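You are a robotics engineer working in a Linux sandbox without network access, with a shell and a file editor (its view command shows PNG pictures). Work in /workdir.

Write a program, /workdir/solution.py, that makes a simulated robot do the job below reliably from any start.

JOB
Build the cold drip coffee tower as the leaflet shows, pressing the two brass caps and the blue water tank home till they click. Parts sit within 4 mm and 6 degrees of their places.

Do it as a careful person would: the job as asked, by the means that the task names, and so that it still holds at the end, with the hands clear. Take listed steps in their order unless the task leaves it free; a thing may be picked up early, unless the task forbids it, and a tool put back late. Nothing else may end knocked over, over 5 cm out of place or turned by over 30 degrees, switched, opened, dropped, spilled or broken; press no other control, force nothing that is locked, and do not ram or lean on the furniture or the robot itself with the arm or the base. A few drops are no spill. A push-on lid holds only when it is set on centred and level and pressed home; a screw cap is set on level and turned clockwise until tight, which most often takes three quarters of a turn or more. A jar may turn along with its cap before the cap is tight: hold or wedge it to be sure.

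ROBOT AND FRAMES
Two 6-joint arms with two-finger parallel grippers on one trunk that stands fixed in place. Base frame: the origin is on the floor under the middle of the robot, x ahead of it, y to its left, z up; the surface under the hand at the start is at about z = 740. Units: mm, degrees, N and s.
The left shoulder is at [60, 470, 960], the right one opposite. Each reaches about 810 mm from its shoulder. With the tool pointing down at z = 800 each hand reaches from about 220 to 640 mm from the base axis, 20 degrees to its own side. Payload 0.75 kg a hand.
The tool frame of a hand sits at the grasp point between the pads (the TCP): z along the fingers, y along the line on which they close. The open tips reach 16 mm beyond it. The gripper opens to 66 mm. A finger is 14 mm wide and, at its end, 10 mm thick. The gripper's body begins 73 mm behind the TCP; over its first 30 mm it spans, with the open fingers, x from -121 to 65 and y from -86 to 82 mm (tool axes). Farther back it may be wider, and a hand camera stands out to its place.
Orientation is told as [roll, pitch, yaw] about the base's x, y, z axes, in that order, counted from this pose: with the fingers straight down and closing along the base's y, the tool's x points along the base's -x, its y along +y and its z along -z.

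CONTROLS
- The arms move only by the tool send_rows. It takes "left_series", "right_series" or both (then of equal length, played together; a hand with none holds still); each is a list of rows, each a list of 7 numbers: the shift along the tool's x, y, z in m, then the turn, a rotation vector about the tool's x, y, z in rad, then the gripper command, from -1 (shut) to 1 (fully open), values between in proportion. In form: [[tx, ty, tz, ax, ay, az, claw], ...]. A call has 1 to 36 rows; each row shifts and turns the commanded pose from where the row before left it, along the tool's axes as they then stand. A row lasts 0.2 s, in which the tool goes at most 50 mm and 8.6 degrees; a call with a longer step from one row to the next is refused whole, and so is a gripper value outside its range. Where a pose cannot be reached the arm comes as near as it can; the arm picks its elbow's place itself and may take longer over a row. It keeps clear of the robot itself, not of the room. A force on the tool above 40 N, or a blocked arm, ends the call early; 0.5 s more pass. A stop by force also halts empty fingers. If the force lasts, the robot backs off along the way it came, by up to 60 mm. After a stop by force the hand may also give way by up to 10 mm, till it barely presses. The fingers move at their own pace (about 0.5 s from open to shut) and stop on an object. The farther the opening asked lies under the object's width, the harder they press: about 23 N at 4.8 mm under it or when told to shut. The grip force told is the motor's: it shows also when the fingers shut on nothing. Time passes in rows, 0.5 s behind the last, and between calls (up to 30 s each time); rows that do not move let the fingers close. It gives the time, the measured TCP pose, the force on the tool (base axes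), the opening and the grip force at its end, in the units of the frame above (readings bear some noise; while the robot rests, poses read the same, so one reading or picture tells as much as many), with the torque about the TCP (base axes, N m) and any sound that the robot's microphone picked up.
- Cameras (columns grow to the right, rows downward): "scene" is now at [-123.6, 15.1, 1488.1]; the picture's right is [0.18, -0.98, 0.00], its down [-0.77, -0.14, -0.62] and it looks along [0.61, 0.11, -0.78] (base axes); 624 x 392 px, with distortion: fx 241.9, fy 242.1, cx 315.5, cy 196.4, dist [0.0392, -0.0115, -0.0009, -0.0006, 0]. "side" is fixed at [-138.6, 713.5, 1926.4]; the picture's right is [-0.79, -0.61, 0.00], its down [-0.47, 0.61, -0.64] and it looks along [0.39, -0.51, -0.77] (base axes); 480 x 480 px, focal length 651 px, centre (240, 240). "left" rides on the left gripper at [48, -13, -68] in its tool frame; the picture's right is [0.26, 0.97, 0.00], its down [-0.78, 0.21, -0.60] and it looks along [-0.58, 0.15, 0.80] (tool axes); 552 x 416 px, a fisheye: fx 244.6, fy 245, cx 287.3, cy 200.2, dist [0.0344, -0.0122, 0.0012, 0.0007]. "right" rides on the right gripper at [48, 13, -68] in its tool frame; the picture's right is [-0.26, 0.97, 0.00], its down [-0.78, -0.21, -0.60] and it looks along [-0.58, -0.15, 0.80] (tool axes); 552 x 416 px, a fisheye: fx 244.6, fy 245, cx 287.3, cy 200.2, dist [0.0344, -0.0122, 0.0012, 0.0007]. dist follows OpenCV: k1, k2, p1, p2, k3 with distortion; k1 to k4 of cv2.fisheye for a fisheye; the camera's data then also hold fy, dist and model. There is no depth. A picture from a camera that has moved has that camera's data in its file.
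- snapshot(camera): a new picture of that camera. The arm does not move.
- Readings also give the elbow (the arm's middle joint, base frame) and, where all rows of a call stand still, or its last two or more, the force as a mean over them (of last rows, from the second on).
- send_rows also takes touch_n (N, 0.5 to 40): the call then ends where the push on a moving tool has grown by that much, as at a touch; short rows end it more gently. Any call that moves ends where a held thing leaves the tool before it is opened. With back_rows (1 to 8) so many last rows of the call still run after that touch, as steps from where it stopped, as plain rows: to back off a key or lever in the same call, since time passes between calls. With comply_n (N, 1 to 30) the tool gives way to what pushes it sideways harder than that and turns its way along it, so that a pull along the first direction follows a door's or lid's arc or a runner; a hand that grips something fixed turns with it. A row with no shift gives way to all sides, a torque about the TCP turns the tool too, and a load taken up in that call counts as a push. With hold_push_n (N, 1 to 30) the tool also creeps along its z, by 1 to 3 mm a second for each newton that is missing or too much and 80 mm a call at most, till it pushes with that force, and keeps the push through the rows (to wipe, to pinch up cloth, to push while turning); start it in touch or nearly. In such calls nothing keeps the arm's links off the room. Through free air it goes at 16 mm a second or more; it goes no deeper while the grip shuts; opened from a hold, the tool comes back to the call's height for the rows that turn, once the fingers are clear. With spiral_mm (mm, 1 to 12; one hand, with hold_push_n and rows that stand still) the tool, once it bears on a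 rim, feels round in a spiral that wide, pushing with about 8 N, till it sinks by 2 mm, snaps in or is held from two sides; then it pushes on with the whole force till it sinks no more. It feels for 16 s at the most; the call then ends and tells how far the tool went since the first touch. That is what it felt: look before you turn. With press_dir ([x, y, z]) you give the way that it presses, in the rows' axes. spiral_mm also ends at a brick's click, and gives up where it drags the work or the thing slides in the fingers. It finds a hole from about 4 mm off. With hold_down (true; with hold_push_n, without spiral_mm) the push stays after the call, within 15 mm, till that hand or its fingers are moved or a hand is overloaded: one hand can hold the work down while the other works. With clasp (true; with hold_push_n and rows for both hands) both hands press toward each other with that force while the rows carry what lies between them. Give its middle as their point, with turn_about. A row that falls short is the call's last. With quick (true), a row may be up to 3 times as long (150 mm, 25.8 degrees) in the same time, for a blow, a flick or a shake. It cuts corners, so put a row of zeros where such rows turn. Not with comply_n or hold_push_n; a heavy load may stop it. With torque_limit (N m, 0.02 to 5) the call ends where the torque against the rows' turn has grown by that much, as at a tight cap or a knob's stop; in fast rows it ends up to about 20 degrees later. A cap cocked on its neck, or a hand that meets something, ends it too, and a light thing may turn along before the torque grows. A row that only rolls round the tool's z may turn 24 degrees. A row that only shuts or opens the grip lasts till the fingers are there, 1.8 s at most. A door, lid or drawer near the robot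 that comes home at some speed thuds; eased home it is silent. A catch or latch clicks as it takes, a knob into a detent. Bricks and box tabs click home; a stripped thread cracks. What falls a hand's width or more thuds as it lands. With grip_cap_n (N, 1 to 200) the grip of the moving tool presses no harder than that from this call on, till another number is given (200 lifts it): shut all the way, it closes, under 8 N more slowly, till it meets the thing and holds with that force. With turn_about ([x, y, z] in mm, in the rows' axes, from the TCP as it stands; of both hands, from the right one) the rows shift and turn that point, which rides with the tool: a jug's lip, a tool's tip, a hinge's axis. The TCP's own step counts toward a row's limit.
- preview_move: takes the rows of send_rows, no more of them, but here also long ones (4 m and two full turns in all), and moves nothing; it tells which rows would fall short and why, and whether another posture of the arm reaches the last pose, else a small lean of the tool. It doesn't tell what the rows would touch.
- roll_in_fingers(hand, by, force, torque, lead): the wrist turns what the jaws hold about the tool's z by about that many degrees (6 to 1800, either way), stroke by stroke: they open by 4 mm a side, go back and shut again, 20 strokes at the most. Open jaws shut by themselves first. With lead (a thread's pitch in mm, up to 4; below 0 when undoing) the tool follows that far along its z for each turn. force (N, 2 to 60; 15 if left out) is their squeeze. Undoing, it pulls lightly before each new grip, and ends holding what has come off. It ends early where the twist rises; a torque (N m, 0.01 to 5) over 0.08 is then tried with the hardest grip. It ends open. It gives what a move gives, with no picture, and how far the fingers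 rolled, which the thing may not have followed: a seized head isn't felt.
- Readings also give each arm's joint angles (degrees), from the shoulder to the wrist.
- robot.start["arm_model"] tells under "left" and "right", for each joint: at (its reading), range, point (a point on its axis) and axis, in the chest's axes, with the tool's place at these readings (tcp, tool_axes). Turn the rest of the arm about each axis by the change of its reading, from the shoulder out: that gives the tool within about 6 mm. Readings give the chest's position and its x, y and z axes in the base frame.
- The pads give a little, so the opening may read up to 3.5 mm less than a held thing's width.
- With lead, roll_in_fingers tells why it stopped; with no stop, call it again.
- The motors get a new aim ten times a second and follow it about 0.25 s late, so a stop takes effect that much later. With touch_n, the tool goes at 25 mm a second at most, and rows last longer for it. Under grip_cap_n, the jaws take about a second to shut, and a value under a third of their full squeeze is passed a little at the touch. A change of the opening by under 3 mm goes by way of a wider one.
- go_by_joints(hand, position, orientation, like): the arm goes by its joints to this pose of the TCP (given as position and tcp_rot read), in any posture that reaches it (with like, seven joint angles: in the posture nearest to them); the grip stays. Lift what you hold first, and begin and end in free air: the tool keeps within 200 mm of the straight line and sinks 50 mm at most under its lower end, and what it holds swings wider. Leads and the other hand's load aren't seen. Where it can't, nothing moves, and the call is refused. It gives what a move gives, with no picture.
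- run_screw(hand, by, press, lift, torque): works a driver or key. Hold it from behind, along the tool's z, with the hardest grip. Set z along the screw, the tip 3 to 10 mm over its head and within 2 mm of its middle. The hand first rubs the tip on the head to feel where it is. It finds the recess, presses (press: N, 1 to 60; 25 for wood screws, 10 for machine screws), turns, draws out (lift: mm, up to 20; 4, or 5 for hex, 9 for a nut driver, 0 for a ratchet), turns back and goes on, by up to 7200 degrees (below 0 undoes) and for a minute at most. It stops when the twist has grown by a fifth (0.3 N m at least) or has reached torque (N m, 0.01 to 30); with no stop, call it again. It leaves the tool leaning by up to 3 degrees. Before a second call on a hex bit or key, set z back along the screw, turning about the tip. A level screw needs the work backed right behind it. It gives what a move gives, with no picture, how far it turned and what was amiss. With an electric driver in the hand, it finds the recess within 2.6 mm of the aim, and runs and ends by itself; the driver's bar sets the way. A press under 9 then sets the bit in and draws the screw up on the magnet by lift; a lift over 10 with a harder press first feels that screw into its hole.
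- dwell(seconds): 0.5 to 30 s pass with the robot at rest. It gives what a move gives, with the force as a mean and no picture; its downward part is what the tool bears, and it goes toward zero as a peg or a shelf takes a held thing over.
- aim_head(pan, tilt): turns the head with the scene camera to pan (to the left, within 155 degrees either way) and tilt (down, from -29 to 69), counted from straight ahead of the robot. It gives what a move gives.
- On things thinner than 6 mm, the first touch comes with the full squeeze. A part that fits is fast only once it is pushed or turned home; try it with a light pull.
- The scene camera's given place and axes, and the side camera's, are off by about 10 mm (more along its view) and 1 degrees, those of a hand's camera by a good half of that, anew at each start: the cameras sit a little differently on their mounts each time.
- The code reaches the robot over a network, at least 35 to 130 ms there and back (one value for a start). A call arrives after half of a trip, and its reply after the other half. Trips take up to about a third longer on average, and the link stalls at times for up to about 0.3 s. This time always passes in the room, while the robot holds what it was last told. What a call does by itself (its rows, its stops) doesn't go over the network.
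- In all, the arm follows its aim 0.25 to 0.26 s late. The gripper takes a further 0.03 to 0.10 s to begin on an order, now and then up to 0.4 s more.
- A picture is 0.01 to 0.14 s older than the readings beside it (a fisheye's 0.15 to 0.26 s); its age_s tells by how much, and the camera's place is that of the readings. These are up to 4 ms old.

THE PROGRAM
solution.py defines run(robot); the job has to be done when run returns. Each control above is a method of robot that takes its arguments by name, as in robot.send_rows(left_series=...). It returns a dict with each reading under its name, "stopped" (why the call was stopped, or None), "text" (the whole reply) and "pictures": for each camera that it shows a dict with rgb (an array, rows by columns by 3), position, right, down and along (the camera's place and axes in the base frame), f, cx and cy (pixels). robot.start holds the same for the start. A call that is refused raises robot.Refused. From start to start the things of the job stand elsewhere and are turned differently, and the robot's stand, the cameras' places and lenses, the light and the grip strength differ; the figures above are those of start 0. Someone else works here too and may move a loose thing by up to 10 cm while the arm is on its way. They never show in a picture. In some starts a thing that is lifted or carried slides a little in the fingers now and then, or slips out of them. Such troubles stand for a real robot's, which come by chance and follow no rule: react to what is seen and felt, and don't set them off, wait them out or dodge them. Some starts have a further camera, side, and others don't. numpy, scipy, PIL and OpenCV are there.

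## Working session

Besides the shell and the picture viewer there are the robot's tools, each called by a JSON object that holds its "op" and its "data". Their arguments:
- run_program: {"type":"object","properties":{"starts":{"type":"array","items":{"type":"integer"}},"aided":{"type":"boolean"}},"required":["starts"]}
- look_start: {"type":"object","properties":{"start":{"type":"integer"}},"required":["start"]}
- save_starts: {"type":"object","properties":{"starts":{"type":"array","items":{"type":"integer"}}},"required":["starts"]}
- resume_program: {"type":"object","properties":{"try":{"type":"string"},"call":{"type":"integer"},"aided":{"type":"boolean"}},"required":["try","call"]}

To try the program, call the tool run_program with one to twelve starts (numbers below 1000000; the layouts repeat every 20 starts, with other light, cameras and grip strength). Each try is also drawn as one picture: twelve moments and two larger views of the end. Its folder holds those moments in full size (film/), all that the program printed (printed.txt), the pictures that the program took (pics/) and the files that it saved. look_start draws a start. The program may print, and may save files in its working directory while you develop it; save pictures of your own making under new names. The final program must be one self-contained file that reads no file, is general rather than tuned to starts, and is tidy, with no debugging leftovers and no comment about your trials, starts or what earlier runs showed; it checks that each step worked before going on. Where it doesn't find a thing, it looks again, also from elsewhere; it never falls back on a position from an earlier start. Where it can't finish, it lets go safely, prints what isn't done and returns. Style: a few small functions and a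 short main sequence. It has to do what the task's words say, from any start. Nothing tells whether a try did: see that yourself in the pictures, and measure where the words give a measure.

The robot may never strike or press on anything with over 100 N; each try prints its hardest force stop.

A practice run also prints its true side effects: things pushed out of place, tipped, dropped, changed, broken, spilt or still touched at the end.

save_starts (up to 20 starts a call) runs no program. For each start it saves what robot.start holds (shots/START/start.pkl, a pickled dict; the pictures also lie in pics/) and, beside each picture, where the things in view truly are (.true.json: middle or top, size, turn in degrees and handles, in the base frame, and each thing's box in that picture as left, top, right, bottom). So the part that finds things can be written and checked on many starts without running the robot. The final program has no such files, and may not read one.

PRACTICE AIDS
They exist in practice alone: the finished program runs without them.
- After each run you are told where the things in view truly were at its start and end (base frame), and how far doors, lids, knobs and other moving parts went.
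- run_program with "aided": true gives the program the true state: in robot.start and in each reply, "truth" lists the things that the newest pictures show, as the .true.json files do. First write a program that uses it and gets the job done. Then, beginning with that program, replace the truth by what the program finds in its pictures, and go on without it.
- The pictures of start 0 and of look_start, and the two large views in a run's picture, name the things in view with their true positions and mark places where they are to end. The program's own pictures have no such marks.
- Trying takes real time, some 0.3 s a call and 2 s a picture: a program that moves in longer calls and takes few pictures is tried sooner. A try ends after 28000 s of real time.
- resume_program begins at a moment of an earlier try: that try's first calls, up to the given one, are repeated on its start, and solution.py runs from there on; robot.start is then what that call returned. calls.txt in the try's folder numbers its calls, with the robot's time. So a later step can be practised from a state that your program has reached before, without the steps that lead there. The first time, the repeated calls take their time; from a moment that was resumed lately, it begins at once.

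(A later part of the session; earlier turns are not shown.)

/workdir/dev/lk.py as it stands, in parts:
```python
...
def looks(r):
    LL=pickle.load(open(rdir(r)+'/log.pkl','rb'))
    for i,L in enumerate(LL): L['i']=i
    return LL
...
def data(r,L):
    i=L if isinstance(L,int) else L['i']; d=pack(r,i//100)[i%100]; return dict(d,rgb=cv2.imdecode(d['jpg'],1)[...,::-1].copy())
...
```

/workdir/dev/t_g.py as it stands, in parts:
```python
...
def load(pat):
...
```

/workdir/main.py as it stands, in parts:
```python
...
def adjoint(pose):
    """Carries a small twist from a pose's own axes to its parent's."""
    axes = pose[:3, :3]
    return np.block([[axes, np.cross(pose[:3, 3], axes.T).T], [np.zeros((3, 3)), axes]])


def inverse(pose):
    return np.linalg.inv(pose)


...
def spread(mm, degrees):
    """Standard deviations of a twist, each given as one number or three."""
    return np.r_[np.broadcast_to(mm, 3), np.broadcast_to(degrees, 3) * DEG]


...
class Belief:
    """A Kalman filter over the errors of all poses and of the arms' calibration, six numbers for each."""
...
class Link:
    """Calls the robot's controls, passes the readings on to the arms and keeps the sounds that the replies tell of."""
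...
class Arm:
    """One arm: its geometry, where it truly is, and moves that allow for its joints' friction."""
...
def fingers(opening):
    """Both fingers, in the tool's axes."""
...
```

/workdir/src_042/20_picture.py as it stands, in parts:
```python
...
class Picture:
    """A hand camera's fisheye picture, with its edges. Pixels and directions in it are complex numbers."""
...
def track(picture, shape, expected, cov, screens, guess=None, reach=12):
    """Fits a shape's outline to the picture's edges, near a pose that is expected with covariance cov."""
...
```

View /workdir/v/a.png

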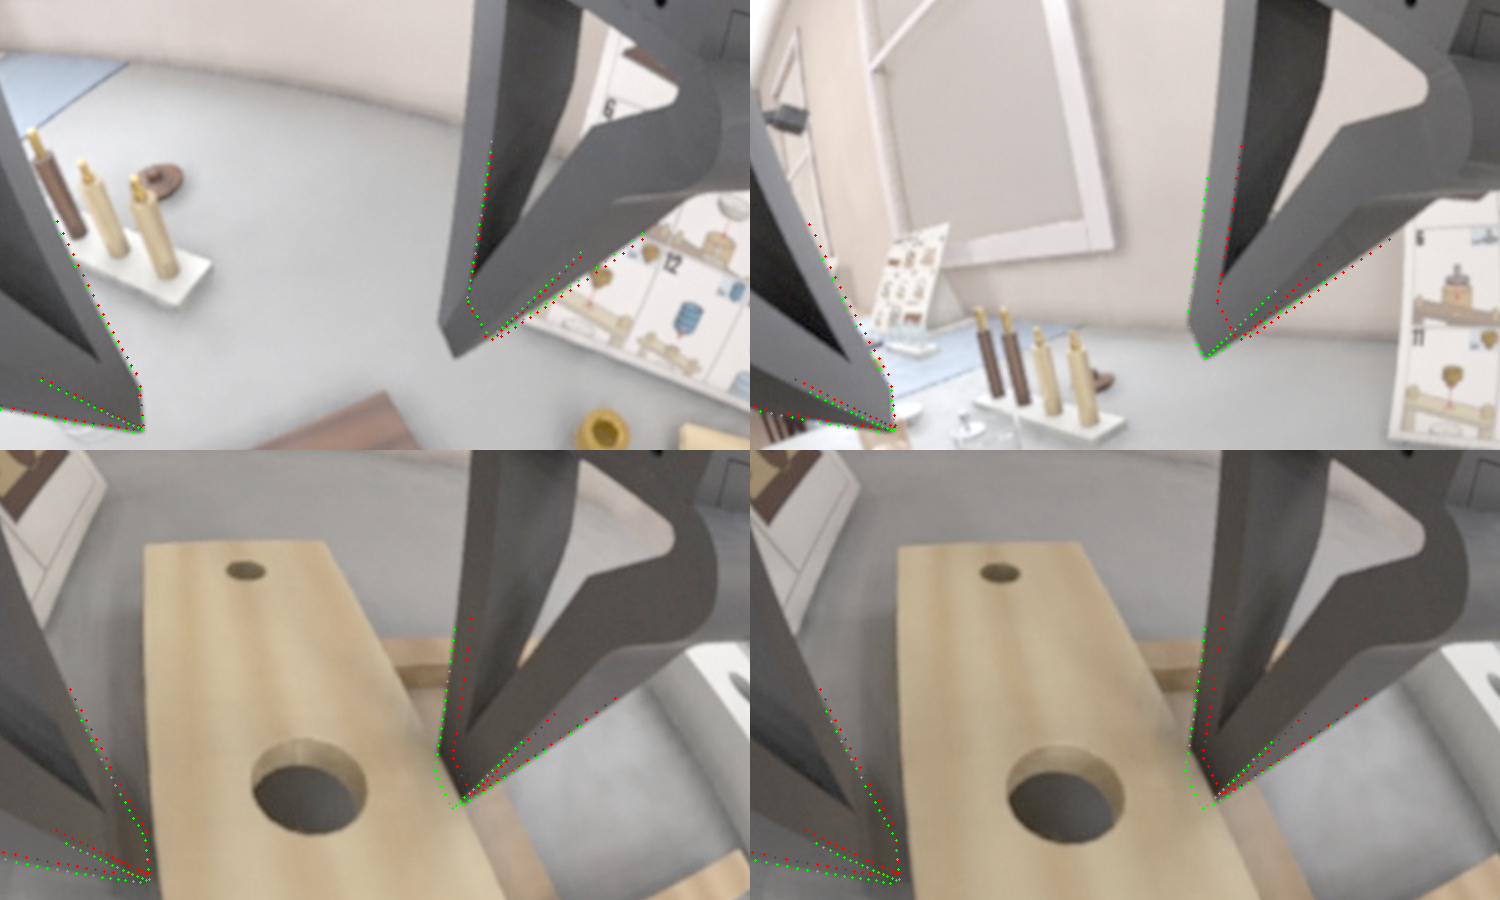

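```bash
cd /workdir/dev; export OPENBLAS_NUM_THREADS=1; sed -n 1,60p ../src/20_picture.py; cat > t_m.py <<'E'
"mount calibration: first fit against consensus"
from lk import *
COV=np.diag(spread(4,.7)**2)
def sets():
    for d in sorted(glob.glob('/workdir/runs/04[026]*')):
        r=d.split('/')[-1]; LL=looks(r); E=pickle.load(open(d+'/events.pkl','rb'))
        class Rb: start=E['start']
        for n in('left','right'):
            arm=Arm(Link(Rb),n,Belief()); T=[L for L in LL if L['h']==n and L['fn']=='tour'][:9]
            yield r,n,arm.camera.local,(Rb.start['pictures'][n],arm.opening),[(data(r,L),L['opening']) for L in T],inverse(T[0]['hand'])@T[0]['cam'],[inverse(L['hand'])@L['cam'] for L in LL if L['h']==n][-1]
if __name__=='__main__':
    D=list(sets()); pickle.dump(D,open('/tmp/mount.pkl','wb'))
    for r,n,nom,first,T,used,last in D:
        cov=adjoint(nom)@COV@adjoint(nom).T
        F=[track(Picture(d),fingers(o),inverse(nom),cov,[],None,20) for d,o in T]; P=np.array([inverse(f.pose)[:3,3] for f in F]); m=np.median(P,0)
        print(r[-3:],n[0],'med',m-nom[:3,3],'out',(norm(P-m,axis=1)>2).sum(),'used',used[:3,3]-m,'last',last[:3,3]-m,'sup %.2f'%np.median([f.support for f in F]),'<<<' if norm(used[:3,3]-m)>2.5 else '')
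E
python3 t_m.py
```

```text
# ---------------------------------------------------------------- pictures

class Picture:
    """A hand camera's fisheye picture, with its edges. Pixels and directions in it are complex numbers."""

    def __init__(self, data):
        angles = np.linspace(0.01, 1.3, 40)
        radii, flat = angles * np.polyval([*data["dist"][::-1], 1], angles ** 2), np.tan(angles / 2)
        self.lens = np.float32(np.polyfit(flat ** 2, radii / flat, 4))
        self.f, self.fy, self.centre = float(data["f"]), float(data["fy"]), complex(data["cx"], data["cy"])
        self.rgb, self.grains = data["rgb"], {}

    @lru_cache(2)
    def tones(self):
        """Brightness and two colour contrasts, and the light that an edge's steepness is told against."""
        tones = cv2.GaussianBlur(np.float32(self.rgb), (0, 0), 0.7) @ np.float32([[0.33, 0.8, -0.4], [0.34, 0, 0.8], [0.33, -0.8, -0.4]])
        return tones, cv2.GaussianBlur(tones[..., 0], (0, 0), 2) + 25

    def grain(self, blur=0):
        """For each pixel, the normal of the edge there with its angle doubled, up to 127 long."""
        if blur and blur not in self.grains:
            self.grains[blur] = np.int8(cv2.GaussianBlur(np.float32(self.grain()), (0, 0), blur).round())
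        elif blur not in self.grains:
            tones, light = self.tones()
            doubled = (cv2.Sobel(tones, -1, 1, 0) + 1j * cv2.Sobel(tones, -1, 0, 1)) ** 2 @ np.complex64([1 / 64] * 3)
            self.grains[0] = np.int8(pairs(127 * doubled / (abs(doubled) + (0.02 * light) ** 2)).round())
        return self.grains[blur]

    def project(self, points):
        """Pixels for points in the camera's axes."""
        x, y, z = np.moveaxis(points, -1, 0)
        far = np.sqrt(x * x + y * y + z * z) + 1e-4
        scale = np.polyval(self.lens, np.minimum((far - z) / (far + z), 0.6)) / (far + z)
        return x * scale * self.f + 1j * (y * scale * self.fy) + self.centre

    def shows(self, pixels):
        height, width, _ = self.rgb.shape
        return (abs(pixels - self.centre) < 265) & (abs(pixels.real - width / 2) < width / 2 - 5) & (abs(pixels.imag - height / 2) < height / 2 - 5)

    def lines(self, points, ways):
        """Pixels for points on lines, and the lines' normals there."""
        pixels = self.project(points)
        along = self.project(points + 0.2 * ways) - pixels
        return pixels, along * (1j / (abs(along) + 1e-9))

    def support(self, pixels, normals, blur=0):
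        """From -1 to 1: whether an edge with such a normal passes each pixel."""
        grain, doubled = pick(self.grain(blur), pixels), normals * normals / 127
        return grain[..., 0] * doubled.real + grain[..., 1] * doubled.imag

    def nearest_edges(self, pixels, normals, reach):
        """How far along each normal the best edge lies, and how clear it is (0 to 1)."""
        (tones, light), offsets = self.tones(), np.arange(-reach - 2, reach + 2.1, 0.5)
        tones = sum(pick(tones, pixels[:, None] + (offsets + 1j * k) * normals[:, None], cv2.INTER_LINEAR) for k in (-1.2, 0, 1.2))
        steep = norm(tones[:, 4:] - tones[:, :-4], axis=-1) / 6 / pick(light, pixels)[:, None]
        before, at, after, offsets = steep[:, :-2], steep[:, 1:-1], steep[:, 2:], offsets[3:-3]
        peaks = at * ((at > before) & (at >= after))
        best = np.arange(len(pixels)), np.argmax(peaks / (peaks + 0.05) * np.exp(-0.8 * (offsets / reach) ** 2), 1)
        between = (before - after)[best] / np.minimum((before - 2 * at + after)[best], -1e-9)
        return offsets[best[1]] + np.clip(between, -1, 1) / 4, peaks[best] ** 2 / (peaks[best] ** 2 + 0.015 ** 2)
278 l med [-5.9 -2.2  4.1] out 0 used [-0.1 -0.  -0.2] last [ 0.   0.4 -0.1] sup 0.85 
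278 r med [  4.    3.5 -10.1] out 0 used [-0.9  0.1  0.1] last [ 0.6  0.3 -0.2] sup 0.83 
280 l med [-1.4 -2.7  3.3] out 0 used [ 0.2 -0.1  0. ] last [-0.1 -0.6  0.1] sup 0.89 
280 r med [-2.7 -1.   8.7] out 0 used [-0.1  0.2 -0.3] last [ 0.3  0.2 -0.7] sup 0.82 
281 l med [  3.    1.4 -10.9] out 1 used [-0.2  0.1  0.6] last [-0.2 -0.2 -0.2] sup 0.90 
281 r med [ 7.4  5.3 -6.5] out 0 used [-0.6 -0.1 -0.1] last [ 0.1 -0.3  0.2] sup 0.82 
284 l med [-7.2  7.   5.6] out 0 used [ 0.  -0.1 -0.1] last [ 0.4  0.2 -0.5] sup 0.82 
284 r med [1.3 3.1 6.6] out 0 used [-0.2  0.  -0.3] last [ 0.3  0.1 -0.6] sup 0.79 
285 l med [ 3.  -3.5 -4.5] out 0 used [ 0.1 -0.   0.4] last [ 0.  -1.3 -0.4] sup 0.91 
285 r med [-2.7 -0.5 -1.4] out 0 used [-0.   0.1 -0.1] last [-0.2 -0.  -0. ] sup 0.86 
286 l med [-5.4  3.2  3.5] out 0 used [-0.2 -0.2 -0.2] last [ 0.7  0.1 -0.3] sup 0.85 
286 r med [-7.8  0.3  6.5] out 0 used [ 0.1  0.  -0.3] last [ 0.6  0.5 -0.7] sup 0.89 
289 l med [-3.6  3.5  4.5] out 0 used [ 0.1 -0.  -0.1] last [ 0.3 -0.3 -0.8] sup 0.84 
289 r med [-0.1  0.2  1.1] out 0 used [-0.3  0.1 -0.2] last [ 0.  -0.8 -0.3] sup 0.85 
290 l med [-0.2 -3.9  4.7] out 0 used [-0.1 -0.  -0.1] last [ 0.5 -0.2 -0.3] sup 0.90 
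290 r med [-5.3 -4.   8.6] out 0 used [ 0.3  0.1 -0.2] last [ 0.6  0.2 -1.2] sup 0.86 
291 l med [-8.6  1.7  5.7] out 0 used [-0.1 -0.  -0.3] last [ 0.3  0.3 -0. ] sup 0.88 
291 r med [3.6 3.  1.6] out 0 used [-0.4 -0.1 -0.3] last [ 0.5  0.1 -0.3] sup 0.87 
294 l med [0.5 0.8 6.6] out 0 used [ 0.1 -0.2 -0.1] last [ 0.4 -0.6 -0.7] sup 0.91 
294 r med [-9.4  2.8  4.2] out 0 used [ 0.1  0.1 -0.3] last [ 0.2 -0.4 -0.7] sup 0.88 
302 l med [ 2.   1.5 -0.6] out 0 used [-0.1 -0.1  0. ] last [ 0.6  0.9 -0.3] sup 0.90 
302 r med [ 0.8  1.4 -9.3] out 0 used [-0.5  0.2  0.3] last [ 1.  -0.3 -1.1] sup 0.86 
303 l med [-0.4  0.2 -0.7] out 0 used [-0.6 -0.2 -0.3] last [ 0.8 -0.5 -0.4] sup 0.89 
303 r med [-4.1 -1.2 -4.7] out 0 used [-0.3  0.1 -0.2] last [ 0.4 -0.6 -0.1] sup 0.87 
306 l med [-4.7  7.3  7.8] out 0 used [ 0.  -0.2 -0.1] last [ 0.3 -0.1 -0.3] sup 0.86 
306 r med [-2.4  1.  -7.4] out 0 used [-2.4 -3.4  7.4] last [ 0.3 -0.8  2.4] sup 0.89 <<<
307 l med [ 2.3 -2.3  0.2] out 0 used [-0.2 -0.1  0. ] last [ 0.9 -0.1 -1. ] sup 0.91 
307 r med [-1.9  0.5  1.9] out 0 used [ 0.2  0.  -0. ] last [ 0.1 -0.4 -0.8] sup 0.85 
308 l med [ 3.  -0.6 -7.4] out 0 used [-0.3 -0.1  0.3] last [ 0.8 -0.1 -0.5] sup 0.89 
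308 r med [-2.6  3.8 -5.6] out 0 used [-0.3 -0.1 -0.1] last [ 0.5  0.4 -0.6] sup 0.84 
312 l med [-5.1 -2.   0. ] out 0 used [-0.1 -0.1 -0.1] last [ 0.3 -0.1 -0.5] sup 0.87 
312 r med [-4.6 -0.4  3.5] out 0 used [-0.3  0.2 -0.4] last [0.4 0.4 0.1] sup 0.81 
313 l med [-1.4  1.8 -2.3] out 0 used [-0.1  0.1  0.1] last [ 0.6 -0.  -0.6] sup 0.87 
313 r med [-0.8 -2.3  1. ] out 0 used [-0.1  0.1 -0.1] last [ 0.6  0.1 -0.6] sup 0.85 
314 l med [ 5.6 -4.5 -9.3] out 0 used [-0.2  0.2  0.7] last [ 0.4 -1.  -0.4] sup 0.90 
314 r med [-0.5 -1.  -2.3] out 0 used [0.  0.2 0.1] last [ 0.2 -0.3 -1. ] sup 0.85 
315 l med [-6.2  2.   2.2] out 0 used [-0.  -0.1 -0.2] last [0.3 0.3 0.1] sup 0.84 
315 r med [-2.6  0.4  3.3] out 0 used [-0.1  0.1 -0.2] last [ 1.   0.2 -0.7] sup 0.83 
316 l med [-9.4  3.8  9.7] out 4 used [-0.1  0.  -0.3] last [ 0.6  0.7 -0.9] sup 0.80 
316 r med [10.4  4.9 -5.9] out 1 used [-0.7 -0.1  0.2] last [ 1.1  0.6 -0.8] sup 0.84 
317 l med [ -1.8  -3.4 -13.6] out 3 used [-0.6 -0.   0.5] last [ 0.9 -0.  -0.8] sup 0.85 
317 r med [-10.6   7.1   5.6] out 1 used [ 0.1 -0.  -0.1] last [ 0.3  0.7 -0.3] sup 0.87 
319 l med [-4.2  0.3  4.8] out 0 used [ 0.1 -0.1 -0.1] last [ 0.3 -0.6 -0.3] sup 0.88 
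319 r med [ 5.6 -0.4 -3.9] out 0 used [-0.5 -0.  -0.1] last [ 0.6  0.7 -0.4] sup 0.81 
320 l med [ 2.5 -2.9 -1.9] out 0 used [-0.4  0.   0. ] last [-0.  -0.6  1.1] sup 0.89 
320 r med [-0.7  3.  -6. ] out 0 used [-2.  -3.2  6.4] last [ 0.4 -1.4  1.5] sup 0.83 <<<
321 l med [-4.4  0.2  4.9] out 0 used [-0.1  0.1 -0.2] last [-0.4 -0.8  0.5] sup 0.88 
321 r med [-0.4  2.3 -5.8] out 0 used [0.  0.1 0.2] last [-0.2  0.4 -0.4] sup 0.83 
322 l med [-3.3 -1.4 10. ] out 0 used [-0.  -0.1 -0.4] last [ 0.3 -0.1 -0. ] sup 0.93 
322 r med [6.6 4.3 4.2] out 0 used [-0.2 -0.1 -0.1] last [ 1.  -0.1 -0.2] sup 0.82 
323 l med [-3.4 -2.3  4. ] out 0 used [ 0.  -0.1 -0.1] last [-0.  -0.8  0.2] sup 0.88 
323 r med [ 4.7 -2.  -9.1] out 1 used [-0.3 -0.   0.3] last [ 0.7 -0.6 -0.8] sup 0.79 
324 l med [-3.  -7.2  3.2] out 0 used [-0.2  0.  -0.1] last [ 0.2 -0.4  0.3] sup 0.90 
324 r med [-0.4 -6.2  1. ] out 0 used [ 0.   0.  -0.1] last [ 0.5 -0.  -0.9] sup 0.82 
325 l med [-2.9 -2.4 -1.8] out 0 used [ 0.1 -0.   0.2] last [-0.8 -0.5 -0.6] sup 0.89 
325 r med [ 2.4  3.4 -1.9] out 0 used [-0.3  0.2 -0.1] last [-0.1  0.2 -0.4] sup 0.79 
326 l med [-6.1 -0.3  0.2] out 0 used [-0. -0.  0.] last [ 0.4 -0.3 -0.2] sup 0.83 
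326 r med [4.5 1.8 3.6] out 0 used [-0.  -0.1 -0.1] last [ 0.5 -0.3 -0.4] sup 0.81 
331 l med [-1.9 -0.2 -4.1] out 0 used [-0.1 -0.   0.2] last [ 0.3 -0.2 -0.1] sup 0.89 
331 r med [-6.6  1.1  8.3] out 0 used [-0.1  0.2 -0.3] last [ 0.6 -0.7 -0.4] sup 0.84 
333 l med [0.8 7.4 1.9] out 0 used [-0.3 -0.  -0.2] last [0.9 0.5 0.2] sup 0.88 
333 r med [ 3.   4.7 -2.7] out 0 used [-0.3 -0.1  0. ] last [ 0.4 -0.1 -0.1] sup 0.84 
334 l med [-4.6 -1.4  9.7] out 0 used [ 0.   0.1 -0.2] last [ 0.8 -0.1 -0.2] sup 0.86 
334 r med [ 1.6 -6.  -5.3] out 0 used [-4.2  3.3 11.3] last [-1.7  0.6  6.6] sup 0.84 <<<
335 l med [-0.1 -2.6 -9.5] out 0 used [-0.2  0.1  0.5] last [-0.1  0.2 -0.3] sup 0.86 
335 r med [ 1.5 -0.7 -3.5] out 0 used [-0.2  0.1  0. ] last [ 0.7  0.3 -0.8] sup 0.86 
338 l med [-0.9 -3.6 -2.5] out 0 used [-0.2  0.1  0.1] last [-0.1 -0.7  0.2] sup 0.90 
338 r med [-11.7   0.4  11.2] out 4 used [ 1.4  2.2 -5.3] last [ 0.4  0.6 -1. ] sup 0.84 <<<
```

```bash
cd /workdir; ls; wc -l src/*.py
```

```text
__pycache__
build.py
dev
main.py
pics
runs
shots
solution.py
src
src_020
src_023
src_028
src_033
src_037
src_040
src_042
start0
tr.py
v
   93 src/00_head.py
   60 src/05_belief.py
  105 src/08_shapes.py
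  263 src/10_arm.py
  106 src/15_kinds.py
  172 src/20_picture.py
  177 src/25_find.py
  216 src/30_plan.py
  206 src/40_bench.py
  447 src/50_job.py
 1845 total
```

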